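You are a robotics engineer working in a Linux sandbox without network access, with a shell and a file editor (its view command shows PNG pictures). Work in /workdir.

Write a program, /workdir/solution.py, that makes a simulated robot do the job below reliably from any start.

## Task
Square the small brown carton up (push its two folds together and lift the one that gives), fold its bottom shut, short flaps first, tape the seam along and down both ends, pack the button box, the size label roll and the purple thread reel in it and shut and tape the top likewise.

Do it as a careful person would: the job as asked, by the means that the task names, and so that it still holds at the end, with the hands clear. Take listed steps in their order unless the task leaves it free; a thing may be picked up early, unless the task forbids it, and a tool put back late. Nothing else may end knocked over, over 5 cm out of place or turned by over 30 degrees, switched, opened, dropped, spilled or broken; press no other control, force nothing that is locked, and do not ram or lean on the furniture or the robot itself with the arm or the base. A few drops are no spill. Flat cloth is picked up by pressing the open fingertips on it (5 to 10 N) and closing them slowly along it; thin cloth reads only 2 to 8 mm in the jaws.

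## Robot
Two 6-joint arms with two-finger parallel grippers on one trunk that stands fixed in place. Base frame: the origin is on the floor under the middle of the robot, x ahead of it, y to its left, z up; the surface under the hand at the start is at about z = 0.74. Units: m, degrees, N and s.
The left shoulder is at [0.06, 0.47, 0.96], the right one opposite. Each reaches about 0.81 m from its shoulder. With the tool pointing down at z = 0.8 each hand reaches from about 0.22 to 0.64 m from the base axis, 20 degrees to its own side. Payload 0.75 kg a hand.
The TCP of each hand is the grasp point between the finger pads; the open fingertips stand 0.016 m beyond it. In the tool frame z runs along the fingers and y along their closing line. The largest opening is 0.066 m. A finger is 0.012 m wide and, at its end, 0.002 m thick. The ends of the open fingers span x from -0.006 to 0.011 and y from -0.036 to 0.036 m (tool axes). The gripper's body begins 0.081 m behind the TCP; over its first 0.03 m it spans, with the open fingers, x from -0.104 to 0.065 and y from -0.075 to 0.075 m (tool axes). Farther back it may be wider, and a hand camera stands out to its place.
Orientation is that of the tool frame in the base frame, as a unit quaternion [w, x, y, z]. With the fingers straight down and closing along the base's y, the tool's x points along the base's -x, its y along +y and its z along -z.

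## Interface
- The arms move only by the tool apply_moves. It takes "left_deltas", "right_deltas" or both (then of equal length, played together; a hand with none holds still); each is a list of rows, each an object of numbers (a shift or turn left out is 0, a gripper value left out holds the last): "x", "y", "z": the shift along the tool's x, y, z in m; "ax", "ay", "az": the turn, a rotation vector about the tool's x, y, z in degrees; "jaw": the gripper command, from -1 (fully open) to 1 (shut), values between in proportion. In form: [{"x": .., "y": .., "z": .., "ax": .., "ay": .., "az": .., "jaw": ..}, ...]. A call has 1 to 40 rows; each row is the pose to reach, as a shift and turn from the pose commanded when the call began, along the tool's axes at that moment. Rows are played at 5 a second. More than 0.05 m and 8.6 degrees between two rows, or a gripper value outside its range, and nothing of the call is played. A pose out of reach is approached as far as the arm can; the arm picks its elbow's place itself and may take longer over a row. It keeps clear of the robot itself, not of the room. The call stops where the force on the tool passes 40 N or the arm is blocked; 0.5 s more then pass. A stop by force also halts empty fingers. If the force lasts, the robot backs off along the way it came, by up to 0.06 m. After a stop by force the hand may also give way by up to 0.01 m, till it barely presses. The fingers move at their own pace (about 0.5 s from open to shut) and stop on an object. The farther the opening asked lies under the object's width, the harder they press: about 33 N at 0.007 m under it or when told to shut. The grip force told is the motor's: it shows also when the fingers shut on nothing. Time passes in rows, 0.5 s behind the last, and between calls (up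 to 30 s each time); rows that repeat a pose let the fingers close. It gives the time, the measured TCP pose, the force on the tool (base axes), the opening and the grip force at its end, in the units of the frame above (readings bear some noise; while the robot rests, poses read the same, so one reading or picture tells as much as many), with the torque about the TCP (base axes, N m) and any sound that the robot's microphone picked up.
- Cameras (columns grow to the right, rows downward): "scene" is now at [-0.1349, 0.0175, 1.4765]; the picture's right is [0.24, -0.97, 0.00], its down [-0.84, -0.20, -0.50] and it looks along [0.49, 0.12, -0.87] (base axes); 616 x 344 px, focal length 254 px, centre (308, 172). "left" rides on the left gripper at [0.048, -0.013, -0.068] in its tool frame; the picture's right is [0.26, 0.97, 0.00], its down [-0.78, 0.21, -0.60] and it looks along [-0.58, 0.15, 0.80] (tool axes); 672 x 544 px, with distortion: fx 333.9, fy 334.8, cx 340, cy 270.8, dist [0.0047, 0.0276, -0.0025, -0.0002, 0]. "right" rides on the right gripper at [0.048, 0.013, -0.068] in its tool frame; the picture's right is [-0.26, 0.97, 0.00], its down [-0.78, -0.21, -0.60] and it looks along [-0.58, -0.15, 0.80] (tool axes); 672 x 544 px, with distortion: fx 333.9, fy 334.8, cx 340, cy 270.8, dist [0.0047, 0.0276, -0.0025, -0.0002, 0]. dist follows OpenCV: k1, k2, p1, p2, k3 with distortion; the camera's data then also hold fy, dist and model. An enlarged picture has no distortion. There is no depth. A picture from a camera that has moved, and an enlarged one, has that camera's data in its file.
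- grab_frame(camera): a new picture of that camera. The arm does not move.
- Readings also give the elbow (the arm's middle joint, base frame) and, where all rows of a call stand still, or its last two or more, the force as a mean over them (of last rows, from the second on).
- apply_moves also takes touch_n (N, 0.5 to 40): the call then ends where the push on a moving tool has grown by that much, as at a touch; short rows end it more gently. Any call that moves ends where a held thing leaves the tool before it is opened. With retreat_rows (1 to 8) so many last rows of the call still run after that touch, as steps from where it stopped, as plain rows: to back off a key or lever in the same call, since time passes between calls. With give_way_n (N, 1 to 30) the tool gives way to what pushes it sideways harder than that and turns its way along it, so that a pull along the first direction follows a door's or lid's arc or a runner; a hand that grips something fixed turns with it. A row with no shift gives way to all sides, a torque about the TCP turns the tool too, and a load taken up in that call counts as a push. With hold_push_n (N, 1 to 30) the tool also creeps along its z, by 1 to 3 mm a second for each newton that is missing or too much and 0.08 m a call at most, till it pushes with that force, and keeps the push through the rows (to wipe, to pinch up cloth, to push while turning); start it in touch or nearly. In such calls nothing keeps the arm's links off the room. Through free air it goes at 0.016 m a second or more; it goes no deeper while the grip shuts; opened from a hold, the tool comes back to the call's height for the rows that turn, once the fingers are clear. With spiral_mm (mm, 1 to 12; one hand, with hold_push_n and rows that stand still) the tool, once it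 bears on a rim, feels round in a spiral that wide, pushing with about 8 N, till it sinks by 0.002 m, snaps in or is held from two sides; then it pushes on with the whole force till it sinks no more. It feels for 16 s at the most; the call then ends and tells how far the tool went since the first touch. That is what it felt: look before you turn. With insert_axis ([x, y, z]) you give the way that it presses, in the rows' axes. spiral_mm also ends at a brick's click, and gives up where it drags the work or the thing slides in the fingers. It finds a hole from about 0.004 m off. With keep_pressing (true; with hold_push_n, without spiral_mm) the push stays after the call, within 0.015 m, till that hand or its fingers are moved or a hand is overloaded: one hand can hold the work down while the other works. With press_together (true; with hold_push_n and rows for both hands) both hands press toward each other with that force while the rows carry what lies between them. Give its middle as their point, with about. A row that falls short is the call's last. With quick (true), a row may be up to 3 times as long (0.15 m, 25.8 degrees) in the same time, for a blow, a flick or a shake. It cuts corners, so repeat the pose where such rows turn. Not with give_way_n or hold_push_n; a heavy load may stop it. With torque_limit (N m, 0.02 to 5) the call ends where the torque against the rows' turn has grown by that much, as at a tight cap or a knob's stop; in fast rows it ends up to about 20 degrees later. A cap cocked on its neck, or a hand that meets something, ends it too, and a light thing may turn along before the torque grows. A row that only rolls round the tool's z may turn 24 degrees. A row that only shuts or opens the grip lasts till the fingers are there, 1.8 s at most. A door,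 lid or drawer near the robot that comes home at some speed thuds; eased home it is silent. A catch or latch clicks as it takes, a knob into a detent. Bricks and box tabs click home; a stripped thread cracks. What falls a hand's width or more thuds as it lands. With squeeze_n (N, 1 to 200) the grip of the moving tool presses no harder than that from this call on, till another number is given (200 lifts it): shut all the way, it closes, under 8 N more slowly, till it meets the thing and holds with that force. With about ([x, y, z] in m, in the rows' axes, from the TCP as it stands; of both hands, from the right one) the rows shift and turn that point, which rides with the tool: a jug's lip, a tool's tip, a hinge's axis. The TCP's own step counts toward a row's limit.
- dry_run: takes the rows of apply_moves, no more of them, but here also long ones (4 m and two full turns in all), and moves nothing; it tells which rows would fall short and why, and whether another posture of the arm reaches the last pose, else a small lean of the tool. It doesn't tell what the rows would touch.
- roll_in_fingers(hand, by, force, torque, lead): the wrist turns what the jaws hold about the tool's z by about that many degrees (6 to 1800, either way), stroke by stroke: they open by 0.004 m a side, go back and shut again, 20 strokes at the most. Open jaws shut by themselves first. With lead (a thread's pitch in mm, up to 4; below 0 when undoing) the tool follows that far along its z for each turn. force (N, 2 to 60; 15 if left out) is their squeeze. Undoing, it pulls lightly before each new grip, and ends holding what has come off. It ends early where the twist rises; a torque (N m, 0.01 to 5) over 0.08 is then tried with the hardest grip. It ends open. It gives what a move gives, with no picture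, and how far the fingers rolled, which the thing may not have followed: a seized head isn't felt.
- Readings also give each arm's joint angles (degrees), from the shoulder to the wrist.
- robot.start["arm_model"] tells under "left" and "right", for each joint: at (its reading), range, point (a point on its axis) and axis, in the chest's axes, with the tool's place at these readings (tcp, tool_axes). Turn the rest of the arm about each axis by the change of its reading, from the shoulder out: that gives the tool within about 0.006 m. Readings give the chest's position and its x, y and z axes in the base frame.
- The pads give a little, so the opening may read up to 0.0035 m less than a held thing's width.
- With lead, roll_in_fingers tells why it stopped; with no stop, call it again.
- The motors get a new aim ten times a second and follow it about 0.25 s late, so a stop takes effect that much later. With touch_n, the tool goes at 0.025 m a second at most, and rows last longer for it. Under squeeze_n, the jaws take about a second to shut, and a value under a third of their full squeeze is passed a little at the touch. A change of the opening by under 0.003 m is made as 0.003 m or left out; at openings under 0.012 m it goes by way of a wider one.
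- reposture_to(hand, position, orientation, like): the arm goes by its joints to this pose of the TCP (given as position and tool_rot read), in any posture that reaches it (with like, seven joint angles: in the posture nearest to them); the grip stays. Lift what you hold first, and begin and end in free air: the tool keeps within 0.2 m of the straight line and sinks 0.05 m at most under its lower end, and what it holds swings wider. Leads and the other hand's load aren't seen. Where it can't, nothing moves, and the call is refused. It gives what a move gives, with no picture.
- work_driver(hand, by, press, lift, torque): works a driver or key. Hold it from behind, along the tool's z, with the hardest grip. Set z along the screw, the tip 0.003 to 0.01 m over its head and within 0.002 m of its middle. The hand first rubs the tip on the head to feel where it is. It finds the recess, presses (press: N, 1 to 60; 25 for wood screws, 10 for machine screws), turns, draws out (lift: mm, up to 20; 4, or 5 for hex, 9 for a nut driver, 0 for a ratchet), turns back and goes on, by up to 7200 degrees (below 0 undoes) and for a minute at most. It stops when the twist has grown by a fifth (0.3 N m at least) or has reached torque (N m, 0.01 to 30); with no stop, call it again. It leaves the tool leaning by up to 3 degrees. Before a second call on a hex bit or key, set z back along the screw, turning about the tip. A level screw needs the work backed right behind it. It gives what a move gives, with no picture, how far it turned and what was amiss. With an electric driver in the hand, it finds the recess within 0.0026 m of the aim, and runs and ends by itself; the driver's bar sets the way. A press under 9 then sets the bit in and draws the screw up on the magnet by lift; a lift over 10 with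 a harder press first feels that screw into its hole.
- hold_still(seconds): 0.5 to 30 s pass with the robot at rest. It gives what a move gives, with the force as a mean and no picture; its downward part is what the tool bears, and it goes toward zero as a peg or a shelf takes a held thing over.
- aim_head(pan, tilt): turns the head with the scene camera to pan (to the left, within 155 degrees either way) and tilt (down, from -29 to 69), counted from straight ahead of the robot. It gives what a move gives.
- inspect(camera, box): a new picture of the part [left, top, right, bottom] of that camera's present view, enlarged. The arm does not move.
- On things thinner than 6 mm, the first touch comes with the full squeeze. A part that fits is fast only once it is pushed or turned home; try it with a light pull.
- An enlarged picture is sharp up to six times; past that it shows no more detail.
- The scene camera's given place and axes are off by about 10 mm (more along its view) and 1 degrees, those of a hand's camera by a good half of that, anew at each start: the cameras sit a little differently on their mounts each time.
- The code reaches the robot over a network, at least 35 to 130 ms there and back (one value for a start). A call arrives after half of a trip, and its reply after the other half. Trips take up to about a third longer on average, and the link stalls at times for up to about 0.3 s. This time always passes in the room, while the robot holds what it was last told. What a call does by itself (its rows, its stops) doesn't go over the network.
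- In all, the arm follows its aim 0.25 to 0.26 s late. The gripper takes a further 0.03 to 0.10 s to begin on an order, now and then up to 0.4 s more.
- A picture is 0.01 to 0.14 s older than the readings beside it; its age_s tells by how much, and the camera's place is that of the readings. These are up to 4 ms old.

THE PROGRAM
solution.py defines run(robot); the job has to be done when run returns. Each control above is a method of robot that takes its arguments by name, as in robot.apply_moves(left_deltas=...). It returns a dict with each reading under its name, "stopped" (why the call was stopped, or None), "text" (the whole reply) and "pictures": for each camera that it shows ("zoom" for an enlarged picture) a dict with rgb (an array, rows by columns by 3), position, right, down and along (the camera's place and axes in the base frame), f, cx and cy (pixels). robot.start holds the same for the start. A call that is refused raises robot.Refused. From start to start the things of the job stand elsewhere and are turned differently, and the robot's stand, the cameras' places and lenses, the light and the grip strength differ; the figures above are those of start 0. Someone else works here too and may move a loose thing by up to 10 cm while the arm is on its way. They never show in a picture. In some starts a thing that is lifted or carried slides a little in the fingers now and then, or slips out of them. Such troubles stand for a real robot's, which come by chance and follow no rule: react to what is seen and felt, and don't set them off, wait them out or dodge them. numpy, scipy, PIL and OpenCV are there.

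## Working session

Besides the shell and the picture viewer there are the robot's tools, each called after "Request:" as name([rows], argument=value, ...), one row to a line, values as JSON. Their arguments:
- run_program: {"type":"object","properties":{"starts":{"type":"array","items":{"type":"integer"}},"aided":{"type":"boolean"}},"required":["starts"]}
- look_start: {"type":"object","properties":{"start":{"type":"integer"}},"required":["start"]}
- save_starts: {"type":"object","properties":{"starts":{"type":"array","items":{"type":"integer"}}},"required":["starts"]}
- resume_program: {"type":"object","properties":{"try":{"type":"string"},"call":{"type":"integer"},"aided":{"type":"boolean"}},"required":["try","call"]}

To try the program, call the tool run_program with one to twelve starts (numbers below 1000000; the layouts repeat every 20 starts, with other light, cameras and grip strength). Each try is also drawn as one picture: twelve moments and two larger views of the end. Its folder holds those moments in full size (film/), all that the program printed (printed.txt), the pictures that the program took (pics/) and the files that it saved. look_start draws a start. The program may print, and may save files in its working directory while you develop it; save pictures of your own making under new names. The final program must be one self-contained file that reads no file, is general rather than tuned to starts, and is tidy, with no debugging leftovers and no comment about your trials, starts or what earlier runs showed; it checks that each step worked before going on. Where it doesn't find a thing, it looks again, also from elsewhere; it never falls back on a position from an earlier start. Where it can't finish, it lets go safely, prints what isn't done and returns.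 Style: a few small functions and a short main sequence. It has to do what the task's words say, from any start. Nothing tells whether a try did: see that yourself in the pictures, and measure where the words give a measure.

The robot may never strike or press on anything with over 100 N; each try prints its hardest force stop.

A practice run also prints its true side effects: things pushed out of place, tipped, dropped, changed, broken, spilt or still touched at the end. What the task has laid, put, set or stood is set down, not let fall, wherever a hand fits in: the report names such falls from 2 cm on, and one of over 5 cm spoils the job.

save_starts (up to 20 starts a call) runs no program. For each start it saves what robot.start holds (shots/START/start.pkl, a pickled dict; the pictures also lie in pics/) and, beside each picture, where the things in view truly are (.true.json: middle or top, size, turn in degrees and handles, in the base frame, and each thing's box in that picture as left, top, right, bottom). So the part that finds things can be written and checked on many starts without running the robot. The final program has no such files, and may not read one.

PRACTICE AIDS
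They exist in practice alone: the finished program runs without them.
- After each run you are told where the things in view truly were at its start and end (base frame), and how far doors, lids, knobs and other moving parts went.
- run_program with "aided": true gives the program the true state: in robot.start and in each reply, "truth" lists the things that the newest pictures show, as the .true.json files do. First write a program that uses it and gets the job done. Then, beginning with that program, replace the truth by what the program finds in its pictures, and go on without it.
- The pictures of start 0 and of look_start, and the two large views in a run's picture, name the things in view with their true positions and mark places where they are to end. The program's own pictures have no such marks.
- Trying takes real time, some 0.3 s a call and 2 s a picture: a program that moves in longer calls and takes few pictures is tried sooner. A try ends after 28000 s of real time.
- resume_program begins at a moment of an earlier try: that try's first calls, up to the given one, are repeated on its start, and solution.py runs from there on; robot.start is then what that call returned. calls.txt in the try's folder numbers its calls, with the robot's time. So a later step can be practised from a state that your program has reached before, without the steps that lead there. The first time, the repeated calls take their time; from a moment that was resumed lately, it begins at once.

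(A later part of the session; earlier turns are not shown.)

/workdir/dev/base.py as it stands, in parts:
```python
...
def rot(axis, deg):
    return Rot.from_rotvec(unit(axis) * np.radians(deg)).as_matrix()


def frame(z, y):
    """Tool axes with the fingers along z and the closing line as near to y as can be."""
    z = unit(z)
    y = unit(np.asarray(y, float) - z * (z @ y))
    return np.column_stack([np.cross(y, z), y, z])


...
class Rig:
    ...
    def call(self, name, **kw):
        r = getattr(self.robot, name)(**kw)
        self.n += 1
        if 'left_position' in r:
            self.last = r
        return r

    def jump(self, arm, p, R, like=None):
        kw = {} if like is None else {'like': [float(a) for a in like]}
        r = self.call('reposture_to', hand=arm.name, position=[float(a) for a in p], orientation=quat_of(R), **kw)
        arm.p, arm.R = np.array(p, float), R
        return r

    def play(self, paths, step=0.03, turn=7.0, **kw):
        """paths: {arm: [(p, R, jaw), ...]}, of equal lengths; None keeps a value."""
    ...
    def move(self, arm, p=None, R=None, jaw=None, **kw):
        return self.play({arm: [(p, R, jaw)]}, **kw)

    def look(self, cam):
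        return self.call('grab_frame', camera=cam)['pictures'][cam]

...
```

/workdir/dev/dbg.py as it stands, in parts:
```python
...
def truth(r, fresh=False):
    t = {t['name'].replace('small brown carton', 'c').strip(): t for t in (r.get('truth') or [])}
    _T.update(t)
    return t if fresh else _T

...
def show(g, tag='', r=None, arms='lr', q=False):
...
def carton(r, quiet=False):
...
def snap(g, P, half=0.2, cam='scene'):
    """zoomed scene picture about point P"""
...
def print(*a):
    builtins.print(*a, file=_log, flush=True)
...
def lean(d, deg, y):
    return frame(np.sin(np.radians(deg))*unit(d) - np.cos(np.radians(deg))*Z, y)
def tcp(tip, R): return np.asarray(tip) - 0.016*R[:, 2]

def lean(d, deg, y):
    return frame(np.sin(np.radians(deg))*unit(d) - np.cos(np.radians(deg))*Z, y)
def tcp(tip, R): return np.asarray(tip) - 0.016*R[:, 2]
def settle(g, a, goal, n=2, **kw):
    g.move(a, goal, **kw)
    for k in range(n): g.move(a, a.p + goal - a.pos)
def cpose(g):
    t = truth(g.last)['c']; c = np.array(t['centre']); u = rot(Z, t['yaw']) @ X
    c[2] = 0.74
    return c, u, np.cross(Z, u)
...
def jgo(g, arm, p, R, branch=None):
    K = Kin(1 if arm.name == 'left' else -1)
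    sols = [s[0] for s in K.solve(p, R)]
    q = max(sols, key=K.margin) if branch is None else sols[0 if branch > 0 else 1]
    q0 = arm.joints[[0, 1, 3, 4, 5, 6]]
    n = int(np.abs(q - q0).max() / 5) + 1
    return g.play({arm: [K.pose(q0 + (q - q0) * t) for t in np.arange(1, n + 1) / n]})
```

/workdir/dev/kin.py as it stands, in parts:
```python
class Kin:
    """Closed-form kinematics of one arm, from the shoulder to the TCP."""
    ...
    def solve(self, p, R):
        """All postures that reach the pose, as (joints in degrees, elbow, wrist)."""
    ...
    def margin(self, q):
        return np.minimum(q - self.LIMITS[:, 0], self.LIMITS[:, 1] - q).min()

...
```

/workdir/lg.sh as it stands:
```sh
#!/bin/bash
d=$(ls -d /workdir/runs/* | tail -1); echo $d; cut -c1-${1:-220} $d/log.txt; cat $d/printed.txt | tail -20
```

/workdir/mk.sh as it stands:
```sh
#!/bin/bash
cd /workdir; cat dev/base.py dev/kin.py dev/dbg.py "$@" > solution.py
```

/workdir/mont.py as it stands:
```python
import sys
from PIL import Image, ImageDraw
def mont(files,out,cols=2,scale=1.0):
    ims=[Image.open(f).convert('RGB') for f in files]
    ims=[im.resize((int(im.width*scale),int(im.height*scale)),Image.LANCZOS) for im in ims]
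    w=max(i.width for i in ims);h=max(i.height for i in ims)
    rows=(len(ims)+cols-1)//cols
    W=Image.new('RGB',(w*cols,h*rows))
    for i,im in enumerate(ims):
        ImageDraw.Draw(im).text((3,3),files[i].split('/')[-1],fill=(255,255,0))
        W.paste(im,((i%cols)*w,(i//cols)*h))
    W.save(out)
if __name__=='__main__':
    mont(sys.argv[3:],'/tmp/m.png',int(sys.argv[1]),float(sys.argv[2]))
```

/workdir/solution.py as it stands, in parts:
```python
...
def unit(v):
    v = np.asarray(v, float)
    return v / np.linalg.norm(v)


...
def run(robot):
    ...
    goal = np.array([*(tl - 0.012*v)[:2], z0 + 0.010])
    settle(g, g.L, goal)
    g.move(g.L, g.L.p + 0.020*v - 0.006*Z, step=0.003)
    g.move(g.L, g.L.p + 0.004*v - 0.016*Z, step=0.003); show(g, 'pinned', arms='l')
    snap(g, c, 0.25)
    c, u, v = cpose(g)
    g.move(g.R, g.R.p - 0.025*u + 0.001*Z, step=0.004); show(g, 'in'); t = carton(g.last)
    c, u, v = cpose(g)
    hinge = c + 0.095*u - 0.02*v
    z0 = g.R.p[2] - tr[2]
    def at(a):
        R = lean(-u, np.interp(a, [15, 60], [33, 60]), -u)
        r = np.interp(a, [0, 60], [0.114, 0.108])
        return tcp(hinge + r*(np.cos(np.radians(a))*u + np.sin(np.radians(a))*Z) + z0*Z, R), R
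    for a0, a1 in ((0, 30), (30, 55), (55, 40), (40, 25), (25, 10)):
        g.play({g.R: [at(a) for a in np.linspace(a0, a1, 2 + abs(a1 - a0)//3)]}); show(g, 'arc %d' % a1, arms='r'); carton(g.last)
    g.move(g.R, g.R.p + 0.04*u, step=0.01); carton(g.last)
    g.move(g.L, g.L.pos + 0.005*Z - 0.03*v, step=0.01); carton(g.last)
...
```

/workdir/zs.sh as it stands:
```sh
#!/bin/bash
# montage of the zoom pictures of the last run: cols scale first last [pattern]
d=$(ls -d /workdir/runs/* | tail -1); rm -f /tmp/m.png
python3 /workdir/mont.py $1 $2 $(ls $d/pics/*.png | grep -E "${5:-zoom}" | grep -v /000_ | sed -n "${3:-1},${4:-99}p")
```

```bash
cd /workdir; ./lg.sh; ./zs.sh 4 0.5 2 13
```

```text
/workdir/runs/023_start6
#11 pinned |L 365 -128 759 e -4 -9 19 F -6 13 13 w0
     carton [0.488, -0.122, 0.742] yaw -91.0 tilt 0 z [0.74, 0.744];baw=178.0 lw=2.0
#14 in |L 365 -128 759 e -3 -9 19 F -6 12 12 w0 |R 455 -353 756 e 2 -18 -1 F -4 -10 5 w0
     carton [0.488, -0.121, 0.742] yaw -91.0 tilt 0 z [0.74, 0.744];baw=178.0 lw=2.0
#15 arc 30 |R 471 -339 804 e 7 -16 -6 F 6 -7 -3 w0 r -2 0 -2
     carton [0.493, -0.113, 0.742] yaw -88.0 tilt 0 z [0.74, 0.744];baw=156.1 lw=23.9
#16 arc 55 |R 473 -302 844 e 8 -11 3 F 0 -5 4 w0
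     carton [0.494, -0.11, 0.742] yaw -86.0 tilt 0 z [0.74, 0.744];baw=130.1 lw=49.9
#17 arc 40 |R 468 -318 820 e 3 -6 -4 F 8 -2 -5 w0
     carton [0.494, -0.11, 0.743] yaw -86.0 tilt 1 z [0.74, 0.745];baw=142.1 fbof=0.9 lw=37.9
#18 arc 25 |R 466 -331 800 e 1 -4 -3 F 2 -2 -2 w0
     carton [0.494, -0.11, 0.742] yaw -86.0 tilt 1 z [0.74, 0.744];baw=153.2 lw=26.8
#19 arc 10 |R 468 -339 779 e 3 -3 3 F -1 -2 4 w0
     carton [0.494, -0.11, 0.742] yaw -86.0 tilt 0 z [0.74, 0.744];baw=163.3 lw=16.7
     carton [0.494, -0.11, 0.742] yaw -86.0 tilt 0 z [0.74, 0.744];baw=163.5 lw=16.5
     carton [0.481, -0.105, 0.742] yaw -86.0 tilt 0 z [0.74, 0.744];baw=163.6 lw=16.4
     carton [0.481, -0.105, 0.742] yaw -86.0 tilt 0 z [0.74, 0.744];baw=163.6 lw=16.4
[-0.99756405 -0.06975647  0.        ]
#26 stop |L 451 3 757 e 1 -1 8 F -6 7 7 w0 q 45 55 64 24 44 34 |R 465 -374 777 e 2 2 1 F -3 0 2 w0 q -2 33 108 46 49 -35
#27 beside |L 451 3 757 e 1 -1 8 F -6 6 6 w0 |R 479 -355 787 e 0 -1 2 F -7 -3 3 w0
     carton [0.481, -0.105, 0.742] yaw -86.0 tilt 0 z [0.74, 0.744];baw=163.6 lw=16.4
#29 on |L 451 3 757 e 1 -1 8 F -6 6 7 w0 |R 478 -329 776 e 2 -8 2 F -8 -5 3 w0
     carton [0.481, -0.098, 0.742] yaw -86.0 tilt 0 z [0.74, 0.744];baw=165.3 lw=14.7
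#30 arc 45 |L 451 3 757 e 2 -1 8 F -6 6 8 w0 |R 480 -311 818 e 6 -25 -6 F 0 -10 0 w0 r -2 1 -2
     carton [0.482, -0.098, 0.742] yaw -85.0 tilt 0 z [0.74, 0.744];baw=145.0 lw=35.0
#32 arc 70 |L 451 3 757 e 2 0 8 F -6 6 7 w0 |R 487 -275 854 e 16 -34 6 F -5 -15 10 w0 r -2 -1 -3
     carton [0.486, -0.098, 0.743] yaw -83.0 tilt 1 z [0.74, 0.745];baw=122.2 lw=57.8 rw=57.8
#34 arc 75 |L 451 4 756 e 2 0 7 F -5 6 7 w0 |R 488 -261 862 e 19 -31 14 F -9 -16 16 w0 r -2 -2 -3
     carton [0.487, -0.098, 0.743] yaw -82.0 tilt 1 z [0.74, 0.746];baw=114.8 lw=65.2 rw=65.2
     carton [0.487, -0.092, 0.743] yaw -82.0 tilt 1 z [0.74, 0.745];baw=116.1 lw=63.9 rw=63.9
     carton [0.464, -0.025, 0.776] yaw -87.0 tilt 21 z [0.74, 0.811];baw=155.7 lw=24.3 rbof=0.8 rw=24.3
#39 arc 90 |R 470 -204 854 e 2 -3 0 F -8 -7 2 w0
     carton [0.464, -0.025, 0.776] yaw -87.0 tilt 21 z [0.74, 0.811];baw=155.7 lw=24.3 rbof=0.8
#41 arc 105 |R 468 -175 849 e 3 -3 -1 F -10 -8 1 w0
     carton [0.464, -0.025, 0.776] yaw -87.0 tilt 21 z [0.74, 0.811];baw=155.7 lw=24.3 rbof=0.8
#43 arc 120 |R 466 -147 837 e 3 -3 -1 F -8 -9 2 w0
     carton [0.464, -0.025, 0.776] yaw -87.0 tilt 21 z [0.74, 0.811];baw=155.7 lw=24.3 rbof=0.8
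#45 arc 130 |R 466 -132 825 e 3 -4 -2 F -9 -10 1 w0
     carton [0.464, -0.025, 0.776] yaw -87.0 tilt 21 z [0.74, 0.811];baw=155.7 lw=24.3 rbof=0.8
#47 arc 110 |R 466 -162 836 e 1 1 -11 F 11 10 -3 w0
     carton [0.464, -0.025, 0.776] yaw -87.0 tilt 21 z [0.74, 0.811];baw=155.7 lw=24.3 rbof=0.8
#49 arc 95 |R 468 -191 844 e 1 1 -9 F 11 8 -3 w0
     carton [0.464, -0.025, 0.776] yaw -87.0 tilt 21 z [0.74, 0.811];baw=155.7 lw=24.3 rbof=0.8
     carton [0.464, -0.025, 0.776] yaw -87.0 tilt 21 z [0.74, 0.811];baw=155.7 lw=24.3 rbof=0.8
     carton [0.464, -0.025, 0.776] yaw -87.0 tilt 21 z [0.74, 0.811];baw=155.7 lw=24.3 rbof=0.8
```

View /tmp/m.png

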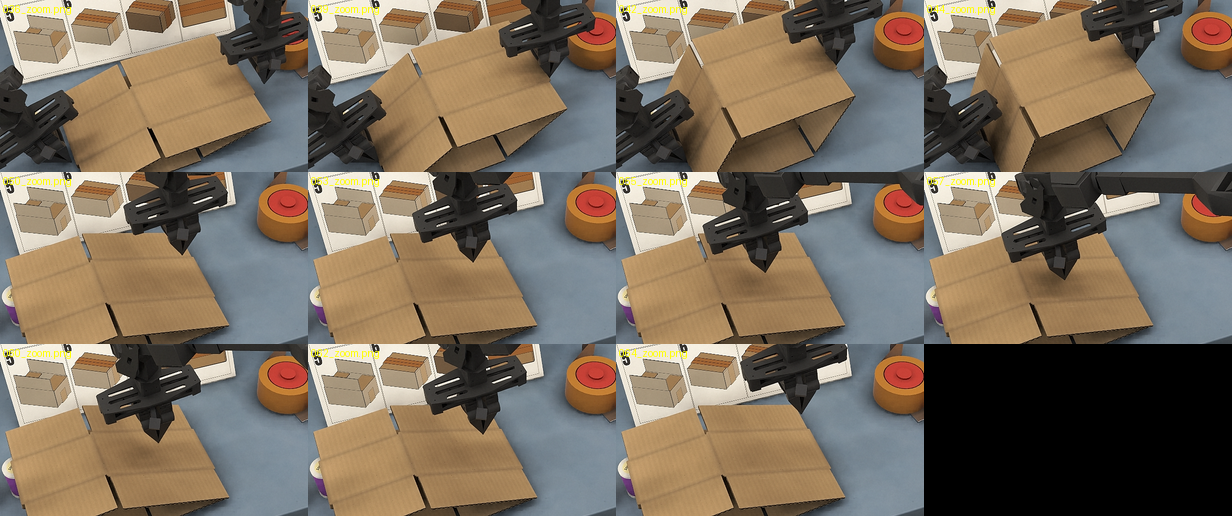

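```bash
cd /workdir
cat >> dev/dbg.py <<'EOF'
def kin(arm): return Kin(1 if arm.name == 'left' else -1)
def branch(arm, poses):
    K = kin(arm); best = []
    for b in (0, 1):
        qs = [K.solve(p, R) for p, R, *_ in poses]
        if not all(qs): print('NO IK', [i for i, q in enumerate(qs) if not q]); qs = [q for q in qs if q]
        qs = np.array([q[b][0] for q in qs]); un = np.degrees(np.unwrap(np.radians(qs), axis=0))
        best.append(min(K.margin(q) for q in un))
    print('branches', np.round(best))
    return 1 if best[0] >= best[1] else -1
def cd(a): return np.cos(np.radians(a))
def sd(a): return np.sin(np.radians(a))
EOF
cat > dev/e12.py <<'EOF'

def run(robot):
    g = Rig(robot)
    g.call('aim_head', pan=-20, tilt=50)
    c = np.array([0.477, -0.115, 0.74]); u = rot(Z, -90) @ X; v = np.cross(Z, u)
    RL = rot(v, -20) @ lean(v, 38, v)
    def hand(tip, e, gap=0.066):
        R = rot(v, -e) @ frame(-cd(30)*u + sd(30)*v, Z)
        return tcp(tip, R) + gap/2*R[:, 1], R
    tl = tcp(c + 0.010*u - 0.114*v, RL); tr, RR = hand(c + 0.240*u + 0.0*v, 60)
    b = branch(g.R, [(tr, RR), hand(c + 0.2*u + 0.1*Z, 30), hand(c + 0.2*u + 0.2*Z, 0)])
    jgo(g, g.R, tr + 0.1*Z, RR, b); g.jump(g.L, tl + 0.1*Z, RL)
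    g.play({g.L: [(tl + 0.03*Z - 0.020*v, RL, 1)], g.R: [(tr + 0.025*Z, RR, -1)]})
    for a in (g.L, g.R):
        r = g.move(a, a.p - 0.04*Z, step=0.003, touch_n=12)
    show(g, 'touch', q=True); print(tr)
    z0 = g.L.pos[2]
    goal = np.array([*(tl - 0.012*v)[:2], z0 + 0.010])
    settle(g, g.L, goal)
    g.move(g.L, g.L.p + 0.020*v - 0.006*Z, step=0.003)
    g.move(g.L, g.L.p + 0.004*v - 0.016*Z, step=0.003); show(g, 'pinned', arms='l')
    snap(g, c, 0.25)
    g.move(g.R, g.R.p - 0.030*u + 0.001*Z, step=0.004); show(g, 'in'); t = carton(g.last)
    c, u, v = cpose(g)
    hinge = c + 0.095*u
    def at(a):
        return hand(hinge + np.interp(a, [0, 60], [0.112, 0.100])*(cd(a)*u + sd(a)*Z), np.interp(a, [5, 30], [60, 30]))
    for a0, a1 in ((0, 25), (25, 60)):
        g.play({g.R: [at(a) for a in np.linspace(a0, a1, 2 + abs(a1 - a0)//3)]}); show(g, 'arc %d' % a1, arms='r'); snap(g, c + 0.06*u + 0.05*Z, 0.25)
    g.play({g.R: [hand(hinge + 0.1*(cd(a)*u + sd(a)*Z), 30) for a in np.linspace(60, 16, 14)]}); show(g, 'down', arms='r'); snap(g, c + 0.06*u + 0.05*Z, 0.25)
    g.move(g.L, g.L.pos + 0.010*Z - 0.01*v, step=0.005); g.move(g.L, g.L.p + 0.1*Z - 0.03*v); g.move(g.L, g.L.p + 0.1*Z - 0.2*u, jaw=-1); carton(g.last)
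    c, u, v = cpose(g); fold = c - 0.095*u
    g.play({g.R: [hand(fold + 0.288*(cd(a)*u + sd(a)*Z), 28) for a in np.linspace(6, 26, 10)]}); show(g, 'plank', arms='r'); snap(g, c + 0.06*u + 0.05*Z, 0.25)
    tip = fold + 0.288*(cd(26)*u + sd(26)*Z)
    g.play({g.R: [(*hand(tip, 28, w), 1 - w/0.033) for w in np.linspace(0.06, 0.0, 8)]}); show(g, 'pinch', arms='r'); snap(g, c + 0.06*u + 0.05*Z, 0.25)
    p, R = hand(c + 0.2*u + 0.2*Z, 0, 0)
    g.move(g.R, p, R, step=0.015, turn=4); show(g, 'level', arms='r', q=True); snap(g, c + 0.06*u + 0.15*Z, 0.3)
    R = rot(u, -90) @ R
    g.move(g.R, p, R, turn=6); show(g, 'rolled', arms='r', q=True); snap(g, c + 0.06*u + 0.15*Z, 0.3)
    p = tcp(c + 0.2*u + 0.114*Z, R)
    g.move(g.R, p, R, step=0.01); show(g, 'stood', arms='r', q=True); snap(g, c + 0.06*u + 0.15*Z, 0.3)
EOF
./mk.sh dev/e12.py
```

```text
(no output)
```

Request:
run_program(starts=[6], aided=true)

```text
start 6: the program ran to its end; ended at 51 s after 33 calls; force stops 0; side effects: parcel right is still touched; parcel back is still touched; picture: runs/024_start6/film.png
truly, at the start (base frame, m): small brown carton middle [0.477, -0.115, 0.742], turned -90.0 degrees; button box middle [0.369, 0.05, 0.756], turned -152.0 degrees; small brown carton inside top [0.435, -0.115, 0.808], turned -90.0 degrees; size label roll middle [0.498, 0.131, 0.755], turned 73.0 degrees; purple thread reel middle [0.507, 0.04, 0.769], turned -40.0 degrees; small brown carton left bottom flap middle [0.4, -0.085, 0.748], turned to 0.0 degrees (shut 90.0, open 0.0); small brown carton front bottom flap middle [0.396, -0.115, 0.742], turned to 0.0 degrees (shut 90.0, open 0.0); small brown carton back bottom flap middle [0.396, -0.245, 0.75], turned to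 0.0 degrees (shut 90.0, open 0.0); green thumb knob middle [0.449, 0.21, 0.757], turned -90.0 degrees; small brown carton left wall middle [0.477, -0.085, 0.748], turned to 2.0 degrees (shut 90.0, open 0.0); blue thumb knob middle [0.501, 0.21, 0.757], turned -90.0 degrees; tension spring middle [0.449, 0.26, 0.757], turned -90.0 degrees; small brown carton back wall middle [0.477, -0.245, 0.75], turned to 178.0 degrees (shut 90.0, open 0.0); tension spring middle [0.501, 0.26, 0.757], turned -90.0 degrees; yellow thumb knob middle [0.553, 0.21, 0.757], turned -90.0 degrees; spring peg board middle [0.527, 0.235, 0.747], turned -90.0 degrees
truly, at the end (base frame, m): small brown carton middle [0.493, -0.09, 0.854], turned -86.0 degrees; button box middle [0.369, 0.05, 0.756], turned -152.0 degrees; size label roll middle [0.498, 0.131, 0.755], turned 73.0 degrees; purple thread reel middle [0.507, 0.043, 0.769], turned -38.0 degrees; small brown carton right wall middle [0.506, -0.249, 0.854], turned to 2.0 degrees (shut 90.0, open 0.0); small brown carton right bottom flap middle [0.51, -0.249, 0.931], turned to 0.2 degrees (shut 90.0, open 0.0); small brown carton back wall middle [0.51, -0.219, 0.853], turned to 178.0 degrees (shut 90.0, open 0.0); small brown carton back bottom flap middle [0.514, -0.218, 0.935], turned to -0.0 degrees (shut 90.0, open 0.0); small brown carton right top flap middle [0.499, -0.249, 0.777], turned to -4.2 degrees (shut 90.0, open 0.0); small brown carton back top flap middle [0.503, -0.219, 0.772], turned to 5.0 degrees (shut 90.0, open 0.0); red tape gun middle [0.526, -0.456, 0.769], turned 10.0 degrees; small brown carton left bottom flap middle [0.501, -0.059, 0.931], turned to -0.0 degrees (shut 90.0, open 0.0); small brown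 carton front bottom flap middle [0.497, -0.089, 0.935], turned to -0.2 degrees (shut 90.0, open 0.0); small brown carton left wall middle [0.497, -0.059, 0.854], turned to 2.0 degrees (shut 90.0, open 0.0); small brown carton front top flap middle [0.488, -0.09, 0.773], turned to -1.0 degrees (shut 90.0, open 0.0); carton leaflet middle [0.736, -0.16, 0.873], turned -90.0 degrees
truly, parts that move: small brown carton left bottom flap turns from 90 (shut) to 0 (open) degrees: 0 at the start, 0 to 0.1 on the way, -0 at the end; small brown carton front bottom flap turns from 90 (shut) to 0 (open) degrees: 0 at the start, -0.3 to 0.8 on the way, -0.2 at the end; small brown carton back bottom flap turns from 90 (shut) to 0 (open) degrees: 0 at the start, 0 to 0 on the way, -0 at the end; small brown carton left wall turns from 90 (shut) to 0 (open) degrees: 2 at the start, 2 to 38 on the way, 2 at the end; small brown carton back wall turns from 90 (shut) to 0 (open) degrees: 178 at the start, 142 to 178 on the way, 178 at the end; small brown carton back top flap turns from 90 (shut) to 0 (open) degrees: 0 at the start, 0 to 5 on the way, 5 at the end; small brown carton front top flap turns from 90 (shut) to 0 (open) degrees: 0 at the start, -1 to 0.1 on the way, -1 at the end; small brown carton left top flap turns from 90 (shut) to 0 (open) degrees: 0 at the start, 0 to 0 on the way, 0 at the end
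```

```bash
cd /workdir; ./lg.sh; ./zs.sh 4 0.5 2 13
```

```text
/workdir/runs/024_start6
branches [41. 28.]
#6 touch |L 333 -113 757 e 0 -1 1 F 0 -4 0 w0 q 74 62 57 -48 45 21 |R 471 -332 776 e 0 0 0 F -3 -1 2 w65 q 9 28 128 123 24 -100
[ 0.469      -0.33334936  0.7685    ]
#11 pinned |L 364 -128 758 e -4 -8 18 F -7 14 11 w0
     carton [0.488, -0.121, 0.742] yaw -91.0 tilt 0 z [0.74, 0.744];baw=178.0 lw=2.0
#14 in |L 366 -127 759 e -2 -8 18 F -6 10 12 w0 |R 477 -320 777 e 6 -19 1 F -4 -8 5 w66 r 0 0 -3
     carton [0.489, -0.118, 0.742] yaw -91.0 tilt 0 z [0.74, 0.743];baw=177.8 lw=2.2
#15 arc 25 |R 484 -306 822 e 6 -5 2 F 2 0 1 w66
     carton [0.493, -0.109, 0.746] yaw -87.0 tilt 3 z [0.742, 0.75];baw=157.8 fbof=0.8 lw=22.2
#17 arc 60 |R 480 -268 852 e 2 -10 -10 F 0 -5 -8 w66
     carton [0.492, -0.106, 0.768] yaw -85.0 tilt 13 z [0.755, 0.78];baw=142.0 lw=38.0
#19 down |R 476 -301 805 e -2 4 2 F -4 0 6 w66
     carton [0.495, -0.106, 0.742] yaw -85.0 tilt 0 z [0.74, 0.744];baw=163.4 lw=16.6
     carton [0.49, -0.1, 0.742] yaw -85.0 tilt 0 z [0.74, 0.744];baw=164.6 lw=15.4
#24 plank |R 497 -262 895 e 1 -1 -7 F 6 -1 -8 w66
     carton [0.498, -0.078, 0.77] yaw -81.0 tilt 17 z [0.74, 0.8];baw=164.6 lw=15.4
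#26 pinch |R 499 -273 878 e 1 3 5 F -1 1 4 w7
     carton [0.498, -0.07, 0.779] yaw -81.0 tilt 23 z [0.74, 0.819];baw=178.0 lw=2.0
#28 level |R 500 -311 939 e -1 3 -1 F -6 0 4 w7 q -4 29 119 108 78 -60
     carton [0.498, -0.084, 0.921] yaw -82.0 tilt 2 z [0.915, 0.927];baw=178.0 lw=2.0
#30 rolled |R 501 -316 940 e 0 -2 0 F -9 0 0 w7 q -2 29 92 61 80 60
     carton [0.474, -0.094, 0.906] yaw -85.0 tilt 90 z [0.855, 0.957];baw=178.0 lw=2.0 rw=2.0
#32 stood |R 518 -310 892 e 9 3 30 F -6 -3 24 w8 r 3 -1 -1 q -2 37 90 65 78 52
     carton [0.493, -0.09, 0.854] yaw -86.0 tilt 93 z [0.806, 0.902];batf=5.0 baw=178.0 ftf=-1.0 lw=2.0 rtf=-4.2 rw=2.0
```

View /tmp/m.png

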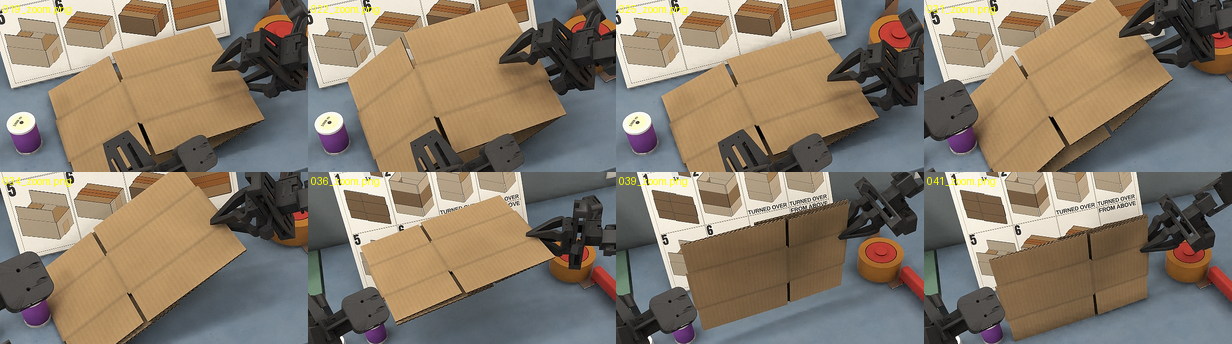

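```bash
cd /workdir; tail -5 runs/024_start6/calls.txt | cut -c1-200
cat >> dev/dbg.py <<'EOF'
import json
_st = open('state.txt', 'w')
_call = Rig.call
def _logged(self, name, **kw):
    _st.write(json.dumps([self.n] + [[a.p.tolist(), a.R.tolist(), a.jaw] for a in (self.L, self.R)]) + '\n'); _st.flush()
    return _call(self, name, **kw)
Rig.call = _logged
def resumed(robot):
    g = Rig(robot); g.n = RESUME[0]
    for a, s in zip((g.L, g.R), RESUME[1:]): a.p, a.R, a.jaw = np.array(s[0]), np.array(s[1]), s[2]
    return g
def flush(g): g.call('hold_still', seconds=0.5)
EOF
cat > mk.sh <<'EOF'
#!/bin/bash
cd /workdir; cat dev/base.py dev/kin.py dev/dbg.py "$@" > solution.py
if [ -n "$RES" ]; then d=$(ls -d runs/${RES%%:*}*); echo "RESUME = $(grep "^\[${RES##*:}," $d/state.txt | tail -1)" >> solution.py; fi
EOF
python3 - <<'EOF'
s=open('dev/e12.py').read()
s=s.replace("""    p = tcp(c + 0.2*u + 0.114*Z, R)
    g.move(g.R, p, R, step=0.01); show(g, 'stood', arms='r', q=True); snap(g, c + 0.06*u + 0.15*Z, 0.3)
""","""    flush(g)
""").replace("g.move(g.L, g.L.p + 0.1*Z - 0.2*u, jaw=-1)","g.move(g.L, g.L.p + 0.15*Z - 0.2*u, jaw=-1)")
s=s.replace("""hand(c + 0.240*u + 0.0*v, 60)""","""hand(c + 0.240*u - 0.01*v, 60)""").replace("hinge = c + 0.095*u\n","hinge = c + 0.095*u - 0.02*v\n").replace("[0.112, 0.100]","[0.112, 0.092]")
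s+="""    t = truth(g.last); c = np.array(t['c']['centre']); u = rot(Z, t['c']['yaw']) @ X; v = np.cross(Z, u)
    p = g.R.p + (0.854 + 0.003 - c[2])*Z + 0.03*u
    g.move(g.R, p, step=0.01); show(g, 'stood', arms='r', q=True); snap(g, c, 0.3)
    c = np.array(t['c']['centre']); fold = c - 0.095*u + 0.003*v; fold[2] = 0.854
    RL = lean(u, 60, -v); tl = tcp(fold + 0.015*u, RL)
    b = branch(g.L, [(tl, RL), (tl + 0.08*u, RL)])
    jgo(g, g.L, tl - 0.04*u + 0.05*Z, RL, b); settle(g, g.L, tl - 0.04*u); g.look('left'); settle(g, g.L, tl, 1, step=0.01); show(g, 'around', q=True)
    g.play({g.L: [(None, None, 0.55)], g.R: [(None, None, 0.55)]}); show(g, 'notch'); snap(g, c + 0.06*u, 0.3); g.look('left'); flush(g)
    for k in range(6):
        g.play({g.L: [(g.L.p + 0.012*u,)], g.R: [(g.R.p - 0.012*u,)]}, step=0.003); show(g, 'push'); snap(g, c + 0.06*u, 0.3)
    flush(g)
"""
open('dev/e13.py','w').write(s)
EOF
./mk.sh dev/e13.py
```

```text
29 45.0 s inspect
30 48.6 s apply_moves
31 48.7 s inspect
32 50.9 s apply_moves
33 51.0 s inspect
```

Request:
run_program(starts=[6], aided=true)

```text
start 6: the program ran to its end; ended at 81 s after 59 calls; force stops 0; side effects: parcel is still touched; parcel back bottom is still touched; parcel left bottom is still touched; parcel right bottom is still touched; parcel front bottom is still touched; picture: runs/025_start6/film.png
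truly, at the start (base frame, m): small brown carton middle [0.477, -0.115, 0.742], turned -90.0 degrees; button box middle [0.369, 0.05, 0.756], turned -152.0 degrees; small brown carton inside top [0.435, -0.115, 0.808], turned -90.0 degrees; size label roll middle [0.498, 0.131, 0.755], turned 73.0 degrees; purple thread reel middle [0.507, 0.04, 0.769], turned -40.0 degrees; small brown carton left bottom flap middle [0.4, -0.085, 0.748], turned to 0.0 degrees (shut 90.0, open 0.0); small brown carton front bottom flap middle [0.396, -0.115, 0.742], turned to 0.0 degrees (shut 90.0, open 0.0); small brown carton back bottom flap middle [0.396, -0.245, 0.75], turned to 0.0 degrees (shut 90.0, open 0.0); green thumb knob middle [0.449, 0.21, 0.757], turned -90.0 degrees; small brown carton left wall middle [0.477, -0.085, 0.748], turned to 2.0 degrees (shut 90.0, open 0.0); blue thumb knob middle [0.501, 0.21, 0.757], turned -90.0 degrees; tension spring middle [0.449, 0.26, 0.757], turned -90.0 degrees; small brown carton back wall middle [0.477, -0.245, 0.75], turned to 178.0 degrees (shut 90.0, open 0.0); tension spring middle [0.501, 0.26, 0.757], turned -90.0 degrees; yellow thumb knob middle [0.553, 0.21, 0.757], turned -90.0 degrees; spring peg board middle [0.527, 0.235, 0.747], turned -90.0 degrees
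truly, at the end (base frame, m): small brown carton middle [0.481, -0.128, 0.854], turned -90.0 degrees; button box middle [0.369, 0.05, 0.756], turned -152.0 degrees; size label roll middle [0.498, 0.131, 0.755], turned 73.0 degrees; purple thread reel middle [0.507, 0.04, 0.769], turned -40.0 degrees; small brown carton left wall middle [0.49, -0.098, 0.854], turned to 4.6 degrees (shut 90.0, open 0.0); small brown carton right wall middle [0.487, -0.289, 0.854], turned to 4.6 degrees (shut 90.0, open 0.0); small brown carton right bottom flap middle [0.486, -0.288, 0.931], turned to -0.1 degrees (shut 90.0, open 0.0); small brown carton back wall middle [0.496, -0.258, 0.854], turned to 175.4 degrees (shut 90.0, open 0.0); small brown carton back bottom flap middle [0.495, -0.258, 0.935], turned to 0.5 degrees (shut 90.0, open 0.0); small brown carton left bottom flap middle [0.489, -0.098, 0.932], turned to 0.2 degrees (shut 90.0, open 0.0); small brown carton left top flap middle [0.492, -0.098, 0.777], turned to 0.0 degrees (shut 90.0, open 0.0); small brown carton front bottom flap middle [0.48, -0.129, 0.935], turned to -0.1 degrees (shut 90.0, open 0.0); small brown carton front top flap middle [0.482, -0.128, 0.773], turned to -1.6 degrees (shut 90.0, open 0.0); small brown carton right top flap middle [0.488, -0.288, 0.776], turned to -0.5 degrees (shut 90.0, open 0.0); small brown carton back top flap middle [0.497, -0.258, 0.773], turned to 1.1 degrees (shut 90.0, open 0.0); red tape gun middle [0.526, -0.456, 0.769], turned 10.0 degrees
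truly, parts that move: small brown carton left bottom flap turns from 90 (shut) to 0 (open) degrees: 0 at the start, 0 to 0.2 on the way, 0.2 at the end; small brown carton front bottom flap turns from 90 (shut) to 0 (open) degrees: 0 at the start, -0.2 to 1 on the way, -0.1 at the end; small brown carton back bottom flap turns from 90 (shut) to 0 (open) degrees: 0 at the start, 0 to 0.5 on the way, 0.5 at the end; small brown carton left wall turns from 90 (shut) to 0 (open) degrees: 2 at the start, 2 to 47.7 on the way, 4.6 at the end; small brown carton back wall turns from 90 (shut) to 0 (open) degrees: 178 at the start, 132.3 to 178 on the way, 175.4 at the end; small brown carton back top flap turns from 90 (shut) to 0 (open) degrees: 0 at the start, -0.1 to 1.1 on the way, 1.1 at the end; small brown carton front top flap turns from 90 (shut) to 0 (open) degrees: 0 at the start, -1.6 to 0.1 on the way, -1.6 at the end; small brown carton left top flap turns from 90 (shut) to 0 (open) degrees: 0 at the start, 0 to 0 on the way, 0 at the end
```

```bash
cd /workdir; ./lg.sh; ./zs.sh 4 0.5 8 19 'zoom|left'
```

```text
/workdir/runs/025_start6
branches [42. 28.]
#6 touch |L 334 -113 755 e 0 0 0 F -1 2 2 w0 q 74 62 57 -48 44 21 |R 461 -331 776 e 0 0 0 F -3 -2 1 w65 q 10 27 130 125 25 -103
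[ 0.459      -0.33334936  0.7685    ]
#11 pinned |L 364 -128 759 e -3 -8 19 F -7 15 12 w0
     carton [0.487, -0.121, 0.742] yaw -91.0 tilt 0 z [0.74, 0.744];baw=178.0 lw=2.0
#14 in |L 365 -128 758 e -2 -8 19 F -6 12 12 w0 |R 467 -320 777 e 6 -19 0 F -3 -10 2 w66 r 0 0 -3
     carton [0.489, -0.119, 0.742] yaw -91.0 tilt 0 z [0.74, 0.744];baw=177.7 lw=2.3
#15 arc 25 |R 462 -303 821 e 5 -3 3 F 2 0 2 w66
     carton [0.491, -0.113, 0.745] yaw -89.0 tilt 2 z [0.741, 0.749];baw=156.1 fbof=1.0 lw=23.9
#17 arc 60 |R 460 -266 847 e 2 -11 -8 F -1 -5 -8 w66
     carton [0.491, -0.113, 0.745] yaw -88.0 tilt 1 z [0.742, 0.747];baw=132.3 lw=47.7
#19 down |R 456 -301 805 e -1 4 2 F -5 0 6 w66
     carton [0.492, -0.111, 0.742] yaw -88.0 tilt 0 z [0.74, 0.744];baw=161.2 lw=18.8
     carton [0.488, -0.106, 0.742] yaw -88.0 tilt 0 z [0.74, 0.744];baw=162.9 lw=17.1
#24 plank |R 485 -268 895 e -1 -1 -7 F 3 1 -7 w66
     carton [0.496, -0.091, 0.769] yaw -83.0 tilt 17 z [0.74, 0.799];baw=162.4 lw=17.6
#26 pinch |R 486 -279 877 e 0 3 4 F -2 1 4 w7
     carton [0.496, -0.077, 0.779] yaw -84.0 tilt 23 z [0.74, 0.819];baw=178.0 lw=2.0
#28 level |R 485 -316 939 e -2 4 -1 F -7 1 2 w7 q -4 26 124 111 78 -63
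     carton [0.494, -0.091, 0.92] yaw -84.0 tilt 2 z [0.914, 0.926];baw=178.0 lw=2.0
#30 rolled |R 486 -322 939 e -1 -1 -1 F -10 0 -1 w7 q -3 25 98 62 78 58
     carton [0.469, -0.101, 0.905] yaw -88.0 tilt 90 z [0.854, 0.956];baw=178.0 lw=2.0 rw=2.0
#33 stood |R 489 -347 896 e 0 3 3 F -1 2 2 w7 q -6 31 98 61 78 52
     carton [0.47, -0.126, 0.861] yaw -88.0 tilt 90 z [0.811, 0.912];baw=178.0 lw=2.0 rw=2.0
branches [9. 9.]
#42 around |L 470 -31 862 e -1 2 3 F -9 8 3 w66 q 39 48 73 79 42 76 |R 488 -347 894 e 0 3 1 F -1 1 3 w7 q -7 31 98 61 78 51
#43 notch |L 471 -32 862 e 0 2 3 F -6 7 4 w14 |R 488 -347 894 e 0 3 1 F -2 2 2 w15
     carton [0.463, -0.127, 0.854] yaw -91.0 tilt 89 z [0.806, 0.902];baw=168.1 lw=11.9 rw=11.9
#47 push |L 471 -43 862 e 0 2 3 F -9 9 3 w14 |R 490 -339 893 e 2 -1 0 F 3 -1 0 w15
     carton [0.463, -0.127, 0.854] yaw -91.0 tilt 90 z [0.806, 0.902];baw=168.1 lw=11.9 rw=11.9
#49 push |L 473 -55 862 e 1 3 3 F -10 9 2 w14 |R 489 -327 892 e 1 -1 -1 F 0 -2 0 w14
     carton [0.465, -0.127, 0.854] yaw -90.0 tilt 89 z [0.806, 0.902];baw=170.4 lw=9.6 rw=9.6
#51 push |L 475 -64 862 e 3 5 3 F -10 11 4 w15 |R 489 -319 891 e 2 -5 -2 F 4 -2 0 w14
     carton [0.467, -0.127, 0.854] yaw -90.0 tilt 90 z [0.806, 0.902];baw=171.9 lw=8.1 rw=8.1
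#53 push |L 476 -76 862 e 4 6 3 F -10 12 3 w15 |R 489 -306 891 e 2 -4 -2 F 6 -2 -1 w14
     carton [0.469, -0.126, 0.854] yaw -89.0 tilt 90 z [0.806, 0.902];baw=173.5 lw=6.5 rw=6.5
#55 push |L 481 -85 861 e 8 9 2 F -13 17 4 w15 |R 491 -300 891 e 5 -10 -2 F 7 -5 -1 w14
     carton [0.473, -0.123, 0.854] yaw -89.0 tilt 90 z [0.806, 0.902];baw=174.4 lw=5.6 rw=5.6
#57 push |L 490 -90 861 e 16 15 2 F -14 20 4 w15 |R 494 -295 892 e 8 -17 -1 F 4 -8 1 w14
     carton [0.481, -0.128, 0.854] yaw -90.0 tilt 89 z [0.806, 0.902];batf=1.1 baw=175.4 ftf=-1.6 lw=4.6 rw=4.6
```

View /tmp/m.png

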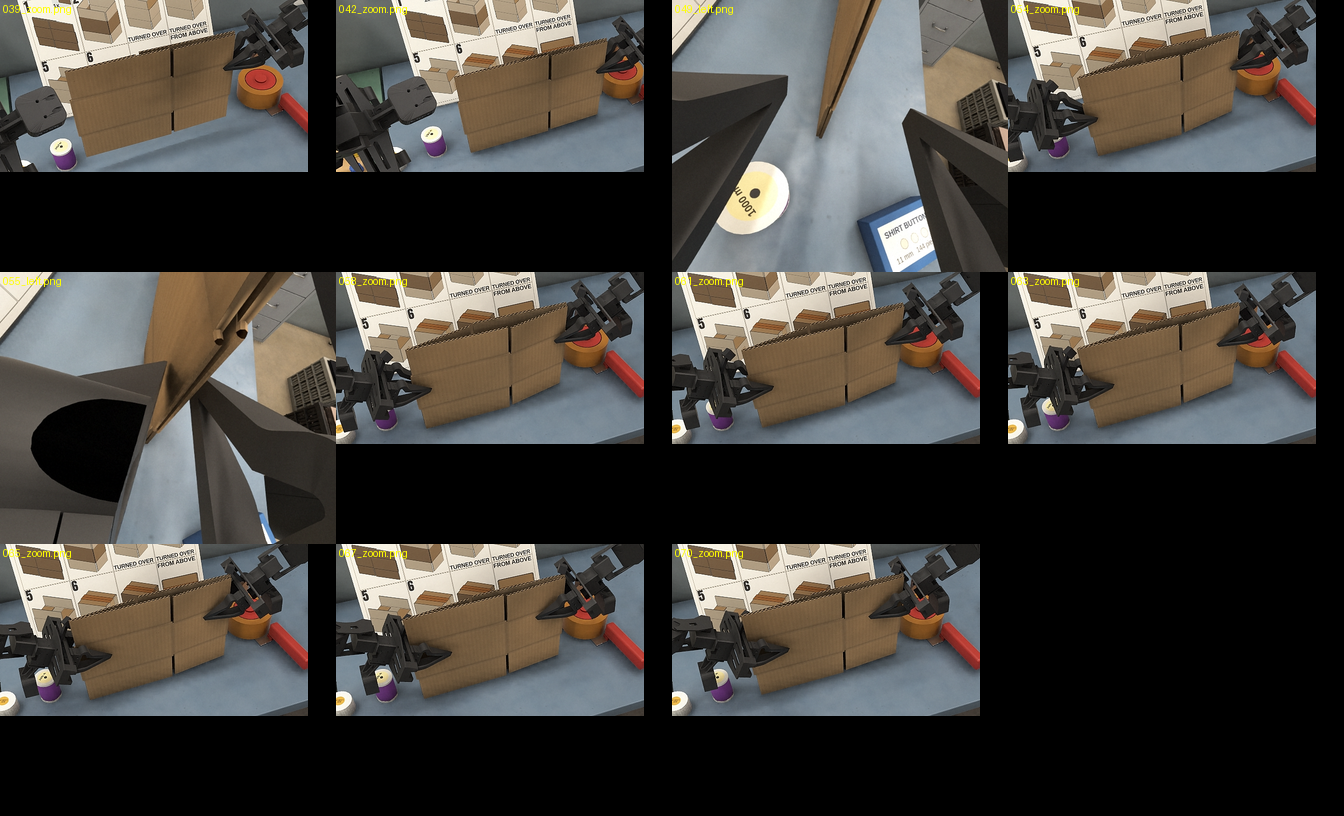

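```bash
cd /workdir
cat > dev/e14.py <<'EOF'

def run(robot):
    g = resumed(robot)
    snap(g, [0.47, -0.15, 0.85], 0.3)
    t = truth(g.last); c = np.array(t['c']['centre']); u = rot(Z, t['c']['yaw']) @ X; v = np.cross(Z, u)
    g.move(g.R, g.R.p - 0.008*Z, step=0.003); show(g, 'down', arms='r'); carton(g.last)
    g.play({g.R: [(None, None, j) for j in np.linspace(0.7, -1, 10)]}); carton(g.last)
    g.move(g.R, g.R.p + 0.05*u + 0.01*Z, step=0.01); show(g, 'free', arms='r'); snap(g, c + 0.06*u, 0.3)
    c = np.array(t['c']['centre']); u = rot(Z, t['c']['yaw']) @ X; v = np.cross(Z, u); th = t['c left wall']['now']
    A = c - 0.097*u + 0.002*v; B = c + 0.095*u + 0.131*(cd(th)*u + sd(th)*v); A[2] = B[2] = 0.854
    d = unit(B - A); n = np.cross(Z, d)
    def pusher(P, s):
        h = cd(45)*s*d + sd(45)*n
        R = frame(cd(25)*h - sd(25)*Z, np.cross(Z, h))
        out = unit(R[:, 1] * (R[:, 1] @ (s*d)))
        return P + 0.009*R[:, 2] - 0.012*out, R
    (pl, RL), (pr, RR) = pusher(A, 1), pusher(B, -1)
    print(RL[:, 0], RR[:, 0])
    bl = branch(g.L, [(pl, RL), (pl + 0.04*d, RL)]); br = branch(g.R, [(pr, RR), (pr - 0.14*d, RR)])
    g.move(g.R, g.R.p + 0.06*Z, jaw=1)
    jgo(g, g.R, pr + 0.03*d + 0.06*Z, RR, br); jgo(g, g.L, pl - 0.03*d + 0.06*Z, RL, bl)
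    g.play({g.L: [(pl - 0.02*d, None, 1)], g.R: [(pr + 0.02*d, None, 1)]}); show(g, 'beside', q=True); snap(g, c + 0.06*u, 0.3)
    for k in range(9):
        g.play({g.L: [(g.L.p + (0.02 if k < 2 else 0.004)*d,)], g.R: [(g.R.p - 0.02*d,)]}, step=0.003); show(g, 'push'); snap(g, c + 0.06*u, 0.3)
    flush(g)
EOF
RES=025:33 ./mk.sh dev/e14.py; tail -1 solution.py | cut -c1-100
```

```text
RESUME = [33, [[0.33349657348120104, 0.07426763528876956, 1.0187], [[-0.0028537008056799817, 0.79369
```

Request:
resume_program(try="025_start6", call=33, aided=true)

```text
start 6: the program ran to its end; ended at 94 s after 30 calls; force stops 0; side effects: parcel right is still touched; parcel left is still touched; picture: runs/026_start6/film.png
truly, at the start (base frame, m): small brown carton middle [0.477, -0.115, 0.742], turned -90.0 degrees; button box middle [0.369, 0.05, 0.756], turned -152.0 degrees; small brown carton inside top [0.435, -0.115, 0.808], turned -90.0 degrees; size label roll middle [0.498, 0.131, 0.755], turned 73.0 degrees; purple thread reel middle [0.507, 0.04, 0.769], turned -40.0 degrees; small brown carton left bottom flap middle [0.4, -0.085, 0.748], turned to 0.0 degrees (shut 90.0, open 0.0); small brown carton front bottom flap middle [0.396, -0.115, 0.742], turned to 0.0 degrees (shut 90.0, open 0.0); small brown carton back bottom flap middle [0.396, -0.245, 0.75], turned to 0.0 degrees (shut 90.0, open 0.0); green thumb knob middle [0.449, 0.21, 0.757], turned -90.0 degrees; small brown carton left wall middle [0.477, -0.085, 0.748], turned to 2.0 degrees (shut 90.0, open 0.0); blue thumb knob middle [0.501, 0.21, 0.757], turned -90.0 degrees; tension spring middle [0.449, 0.26, 0.757], turned -90.0 degrees; small brown carton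 back wall middle [0.477, -0.245, 0.75], turned to 178.0 degrees (shut 90.0, open 0.0); tension spring middle [0.501, 0.26, 0.757], turned -90.0 degrees; yellow thumb knob middle [0.553, 0.21, 0.757], turned -90.0 degrees; spring peg board middle [0.527, 0.235, 0.747], turned -90.0 degrees
truly, at the end (base frame, m): small brown carton middle [0.403, -0.114, 0.854], turned -151.0 degrees; button box middle [0.369, 0.05, 0.756], turned -152.0 degrees; small brown carton inside top [0.436, -0.172, 0.896], turned -151.0 degrees; size label roll middle [0.498, 0.131, 0.755], turned 73.0 degrees; purple thread reel middle [0.507, 0.04, 0.769], turned -40.0 degrees; small brown carton left wall middle [0.55, -0.085, 0.854], turned to 135.0 degrees (shut 90.0, open 0.0); small brown carton back wall middle [0.531, -0.152, 0.854], turned to 45.0 degrees (shut 90.0, open 0.0); small brown carton left bottom flap middle [0.55, -0.085, 0.931], turned to 0.1 degrees (shut 90.0, open 0.0); small brown carton back top flap middle [0.53, -0.152, 0.773], turned to 0.6 degrees (shut 90.0, open 0.0); small brown carton back bottom flap middle [0.53, -0.152, 0.935], turned to 0.0 degrees (shut 90.0, open 0.0); small brown carton right wall middle [0.384, -0.181, 0.854], turned to 135.0 degrees (shut 90.0, open 0.0); small brown carton right bottom flap middle [0.384, -0.181, 0.931], turned to 0.2 degrees (shut 90.0, open 0.0); small brown carton front top flap middle [0.404, -0.114, 0.773], turned to 0.1 degrees (shut 90.0, open 0.0); small brown carton front bottom flap middle [0.403, -0.114, 0.935], turned to -0.1 degrees (shut 90.0, open 0.0); carton leaflet middle [0.736, -0.16, 0.873], turned -90.0 degrees; red tape gun middle [0.526, -0.456, 0.769], turned 10.0 degrees
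truly, parts that move: small brown carton left bottom flap turns from 90 (shut) to 0 (open) degrees: 0 at the start, 0 to 0.1 on the way, 0.1 at the end; small brown carton front bottom flap turns from 90 (shut) to 0 (open) degrees: 0 at the start, -0.2 to 1 on the way, -0.1 at the end; small brown carton back bottom flap turns from 90 (shut) to 0 (open) degrees: 0 at the start, 0 to 0 on the way, 0 at the end; small brown carton left wall turns from 90 (shut) to 0 (open) degrees: 2 at the start, 2 to 135 on the way, 135 at the end; small brown carton back wall turns from 90 (shut) to 0 (open) degrees: 178 at the start, 45 to 178 on the way, 45 at the end; small brown carton back top flap turns from 90 (shut) to 0 (open) degrees: 0 at the start, 0 to 4.4 on the way, 0.6 at the end; small brown carton front top flap turns from 90 (shut) to 0 (open) degrees: 0 at the start, 0 to 0.1 on the way, 0.1 at the end; small brown carton left top flap turns from 90 (shut) to 0 (open) degrees: 0 at the start, 0 to 0 on the way, 0 at the end
```

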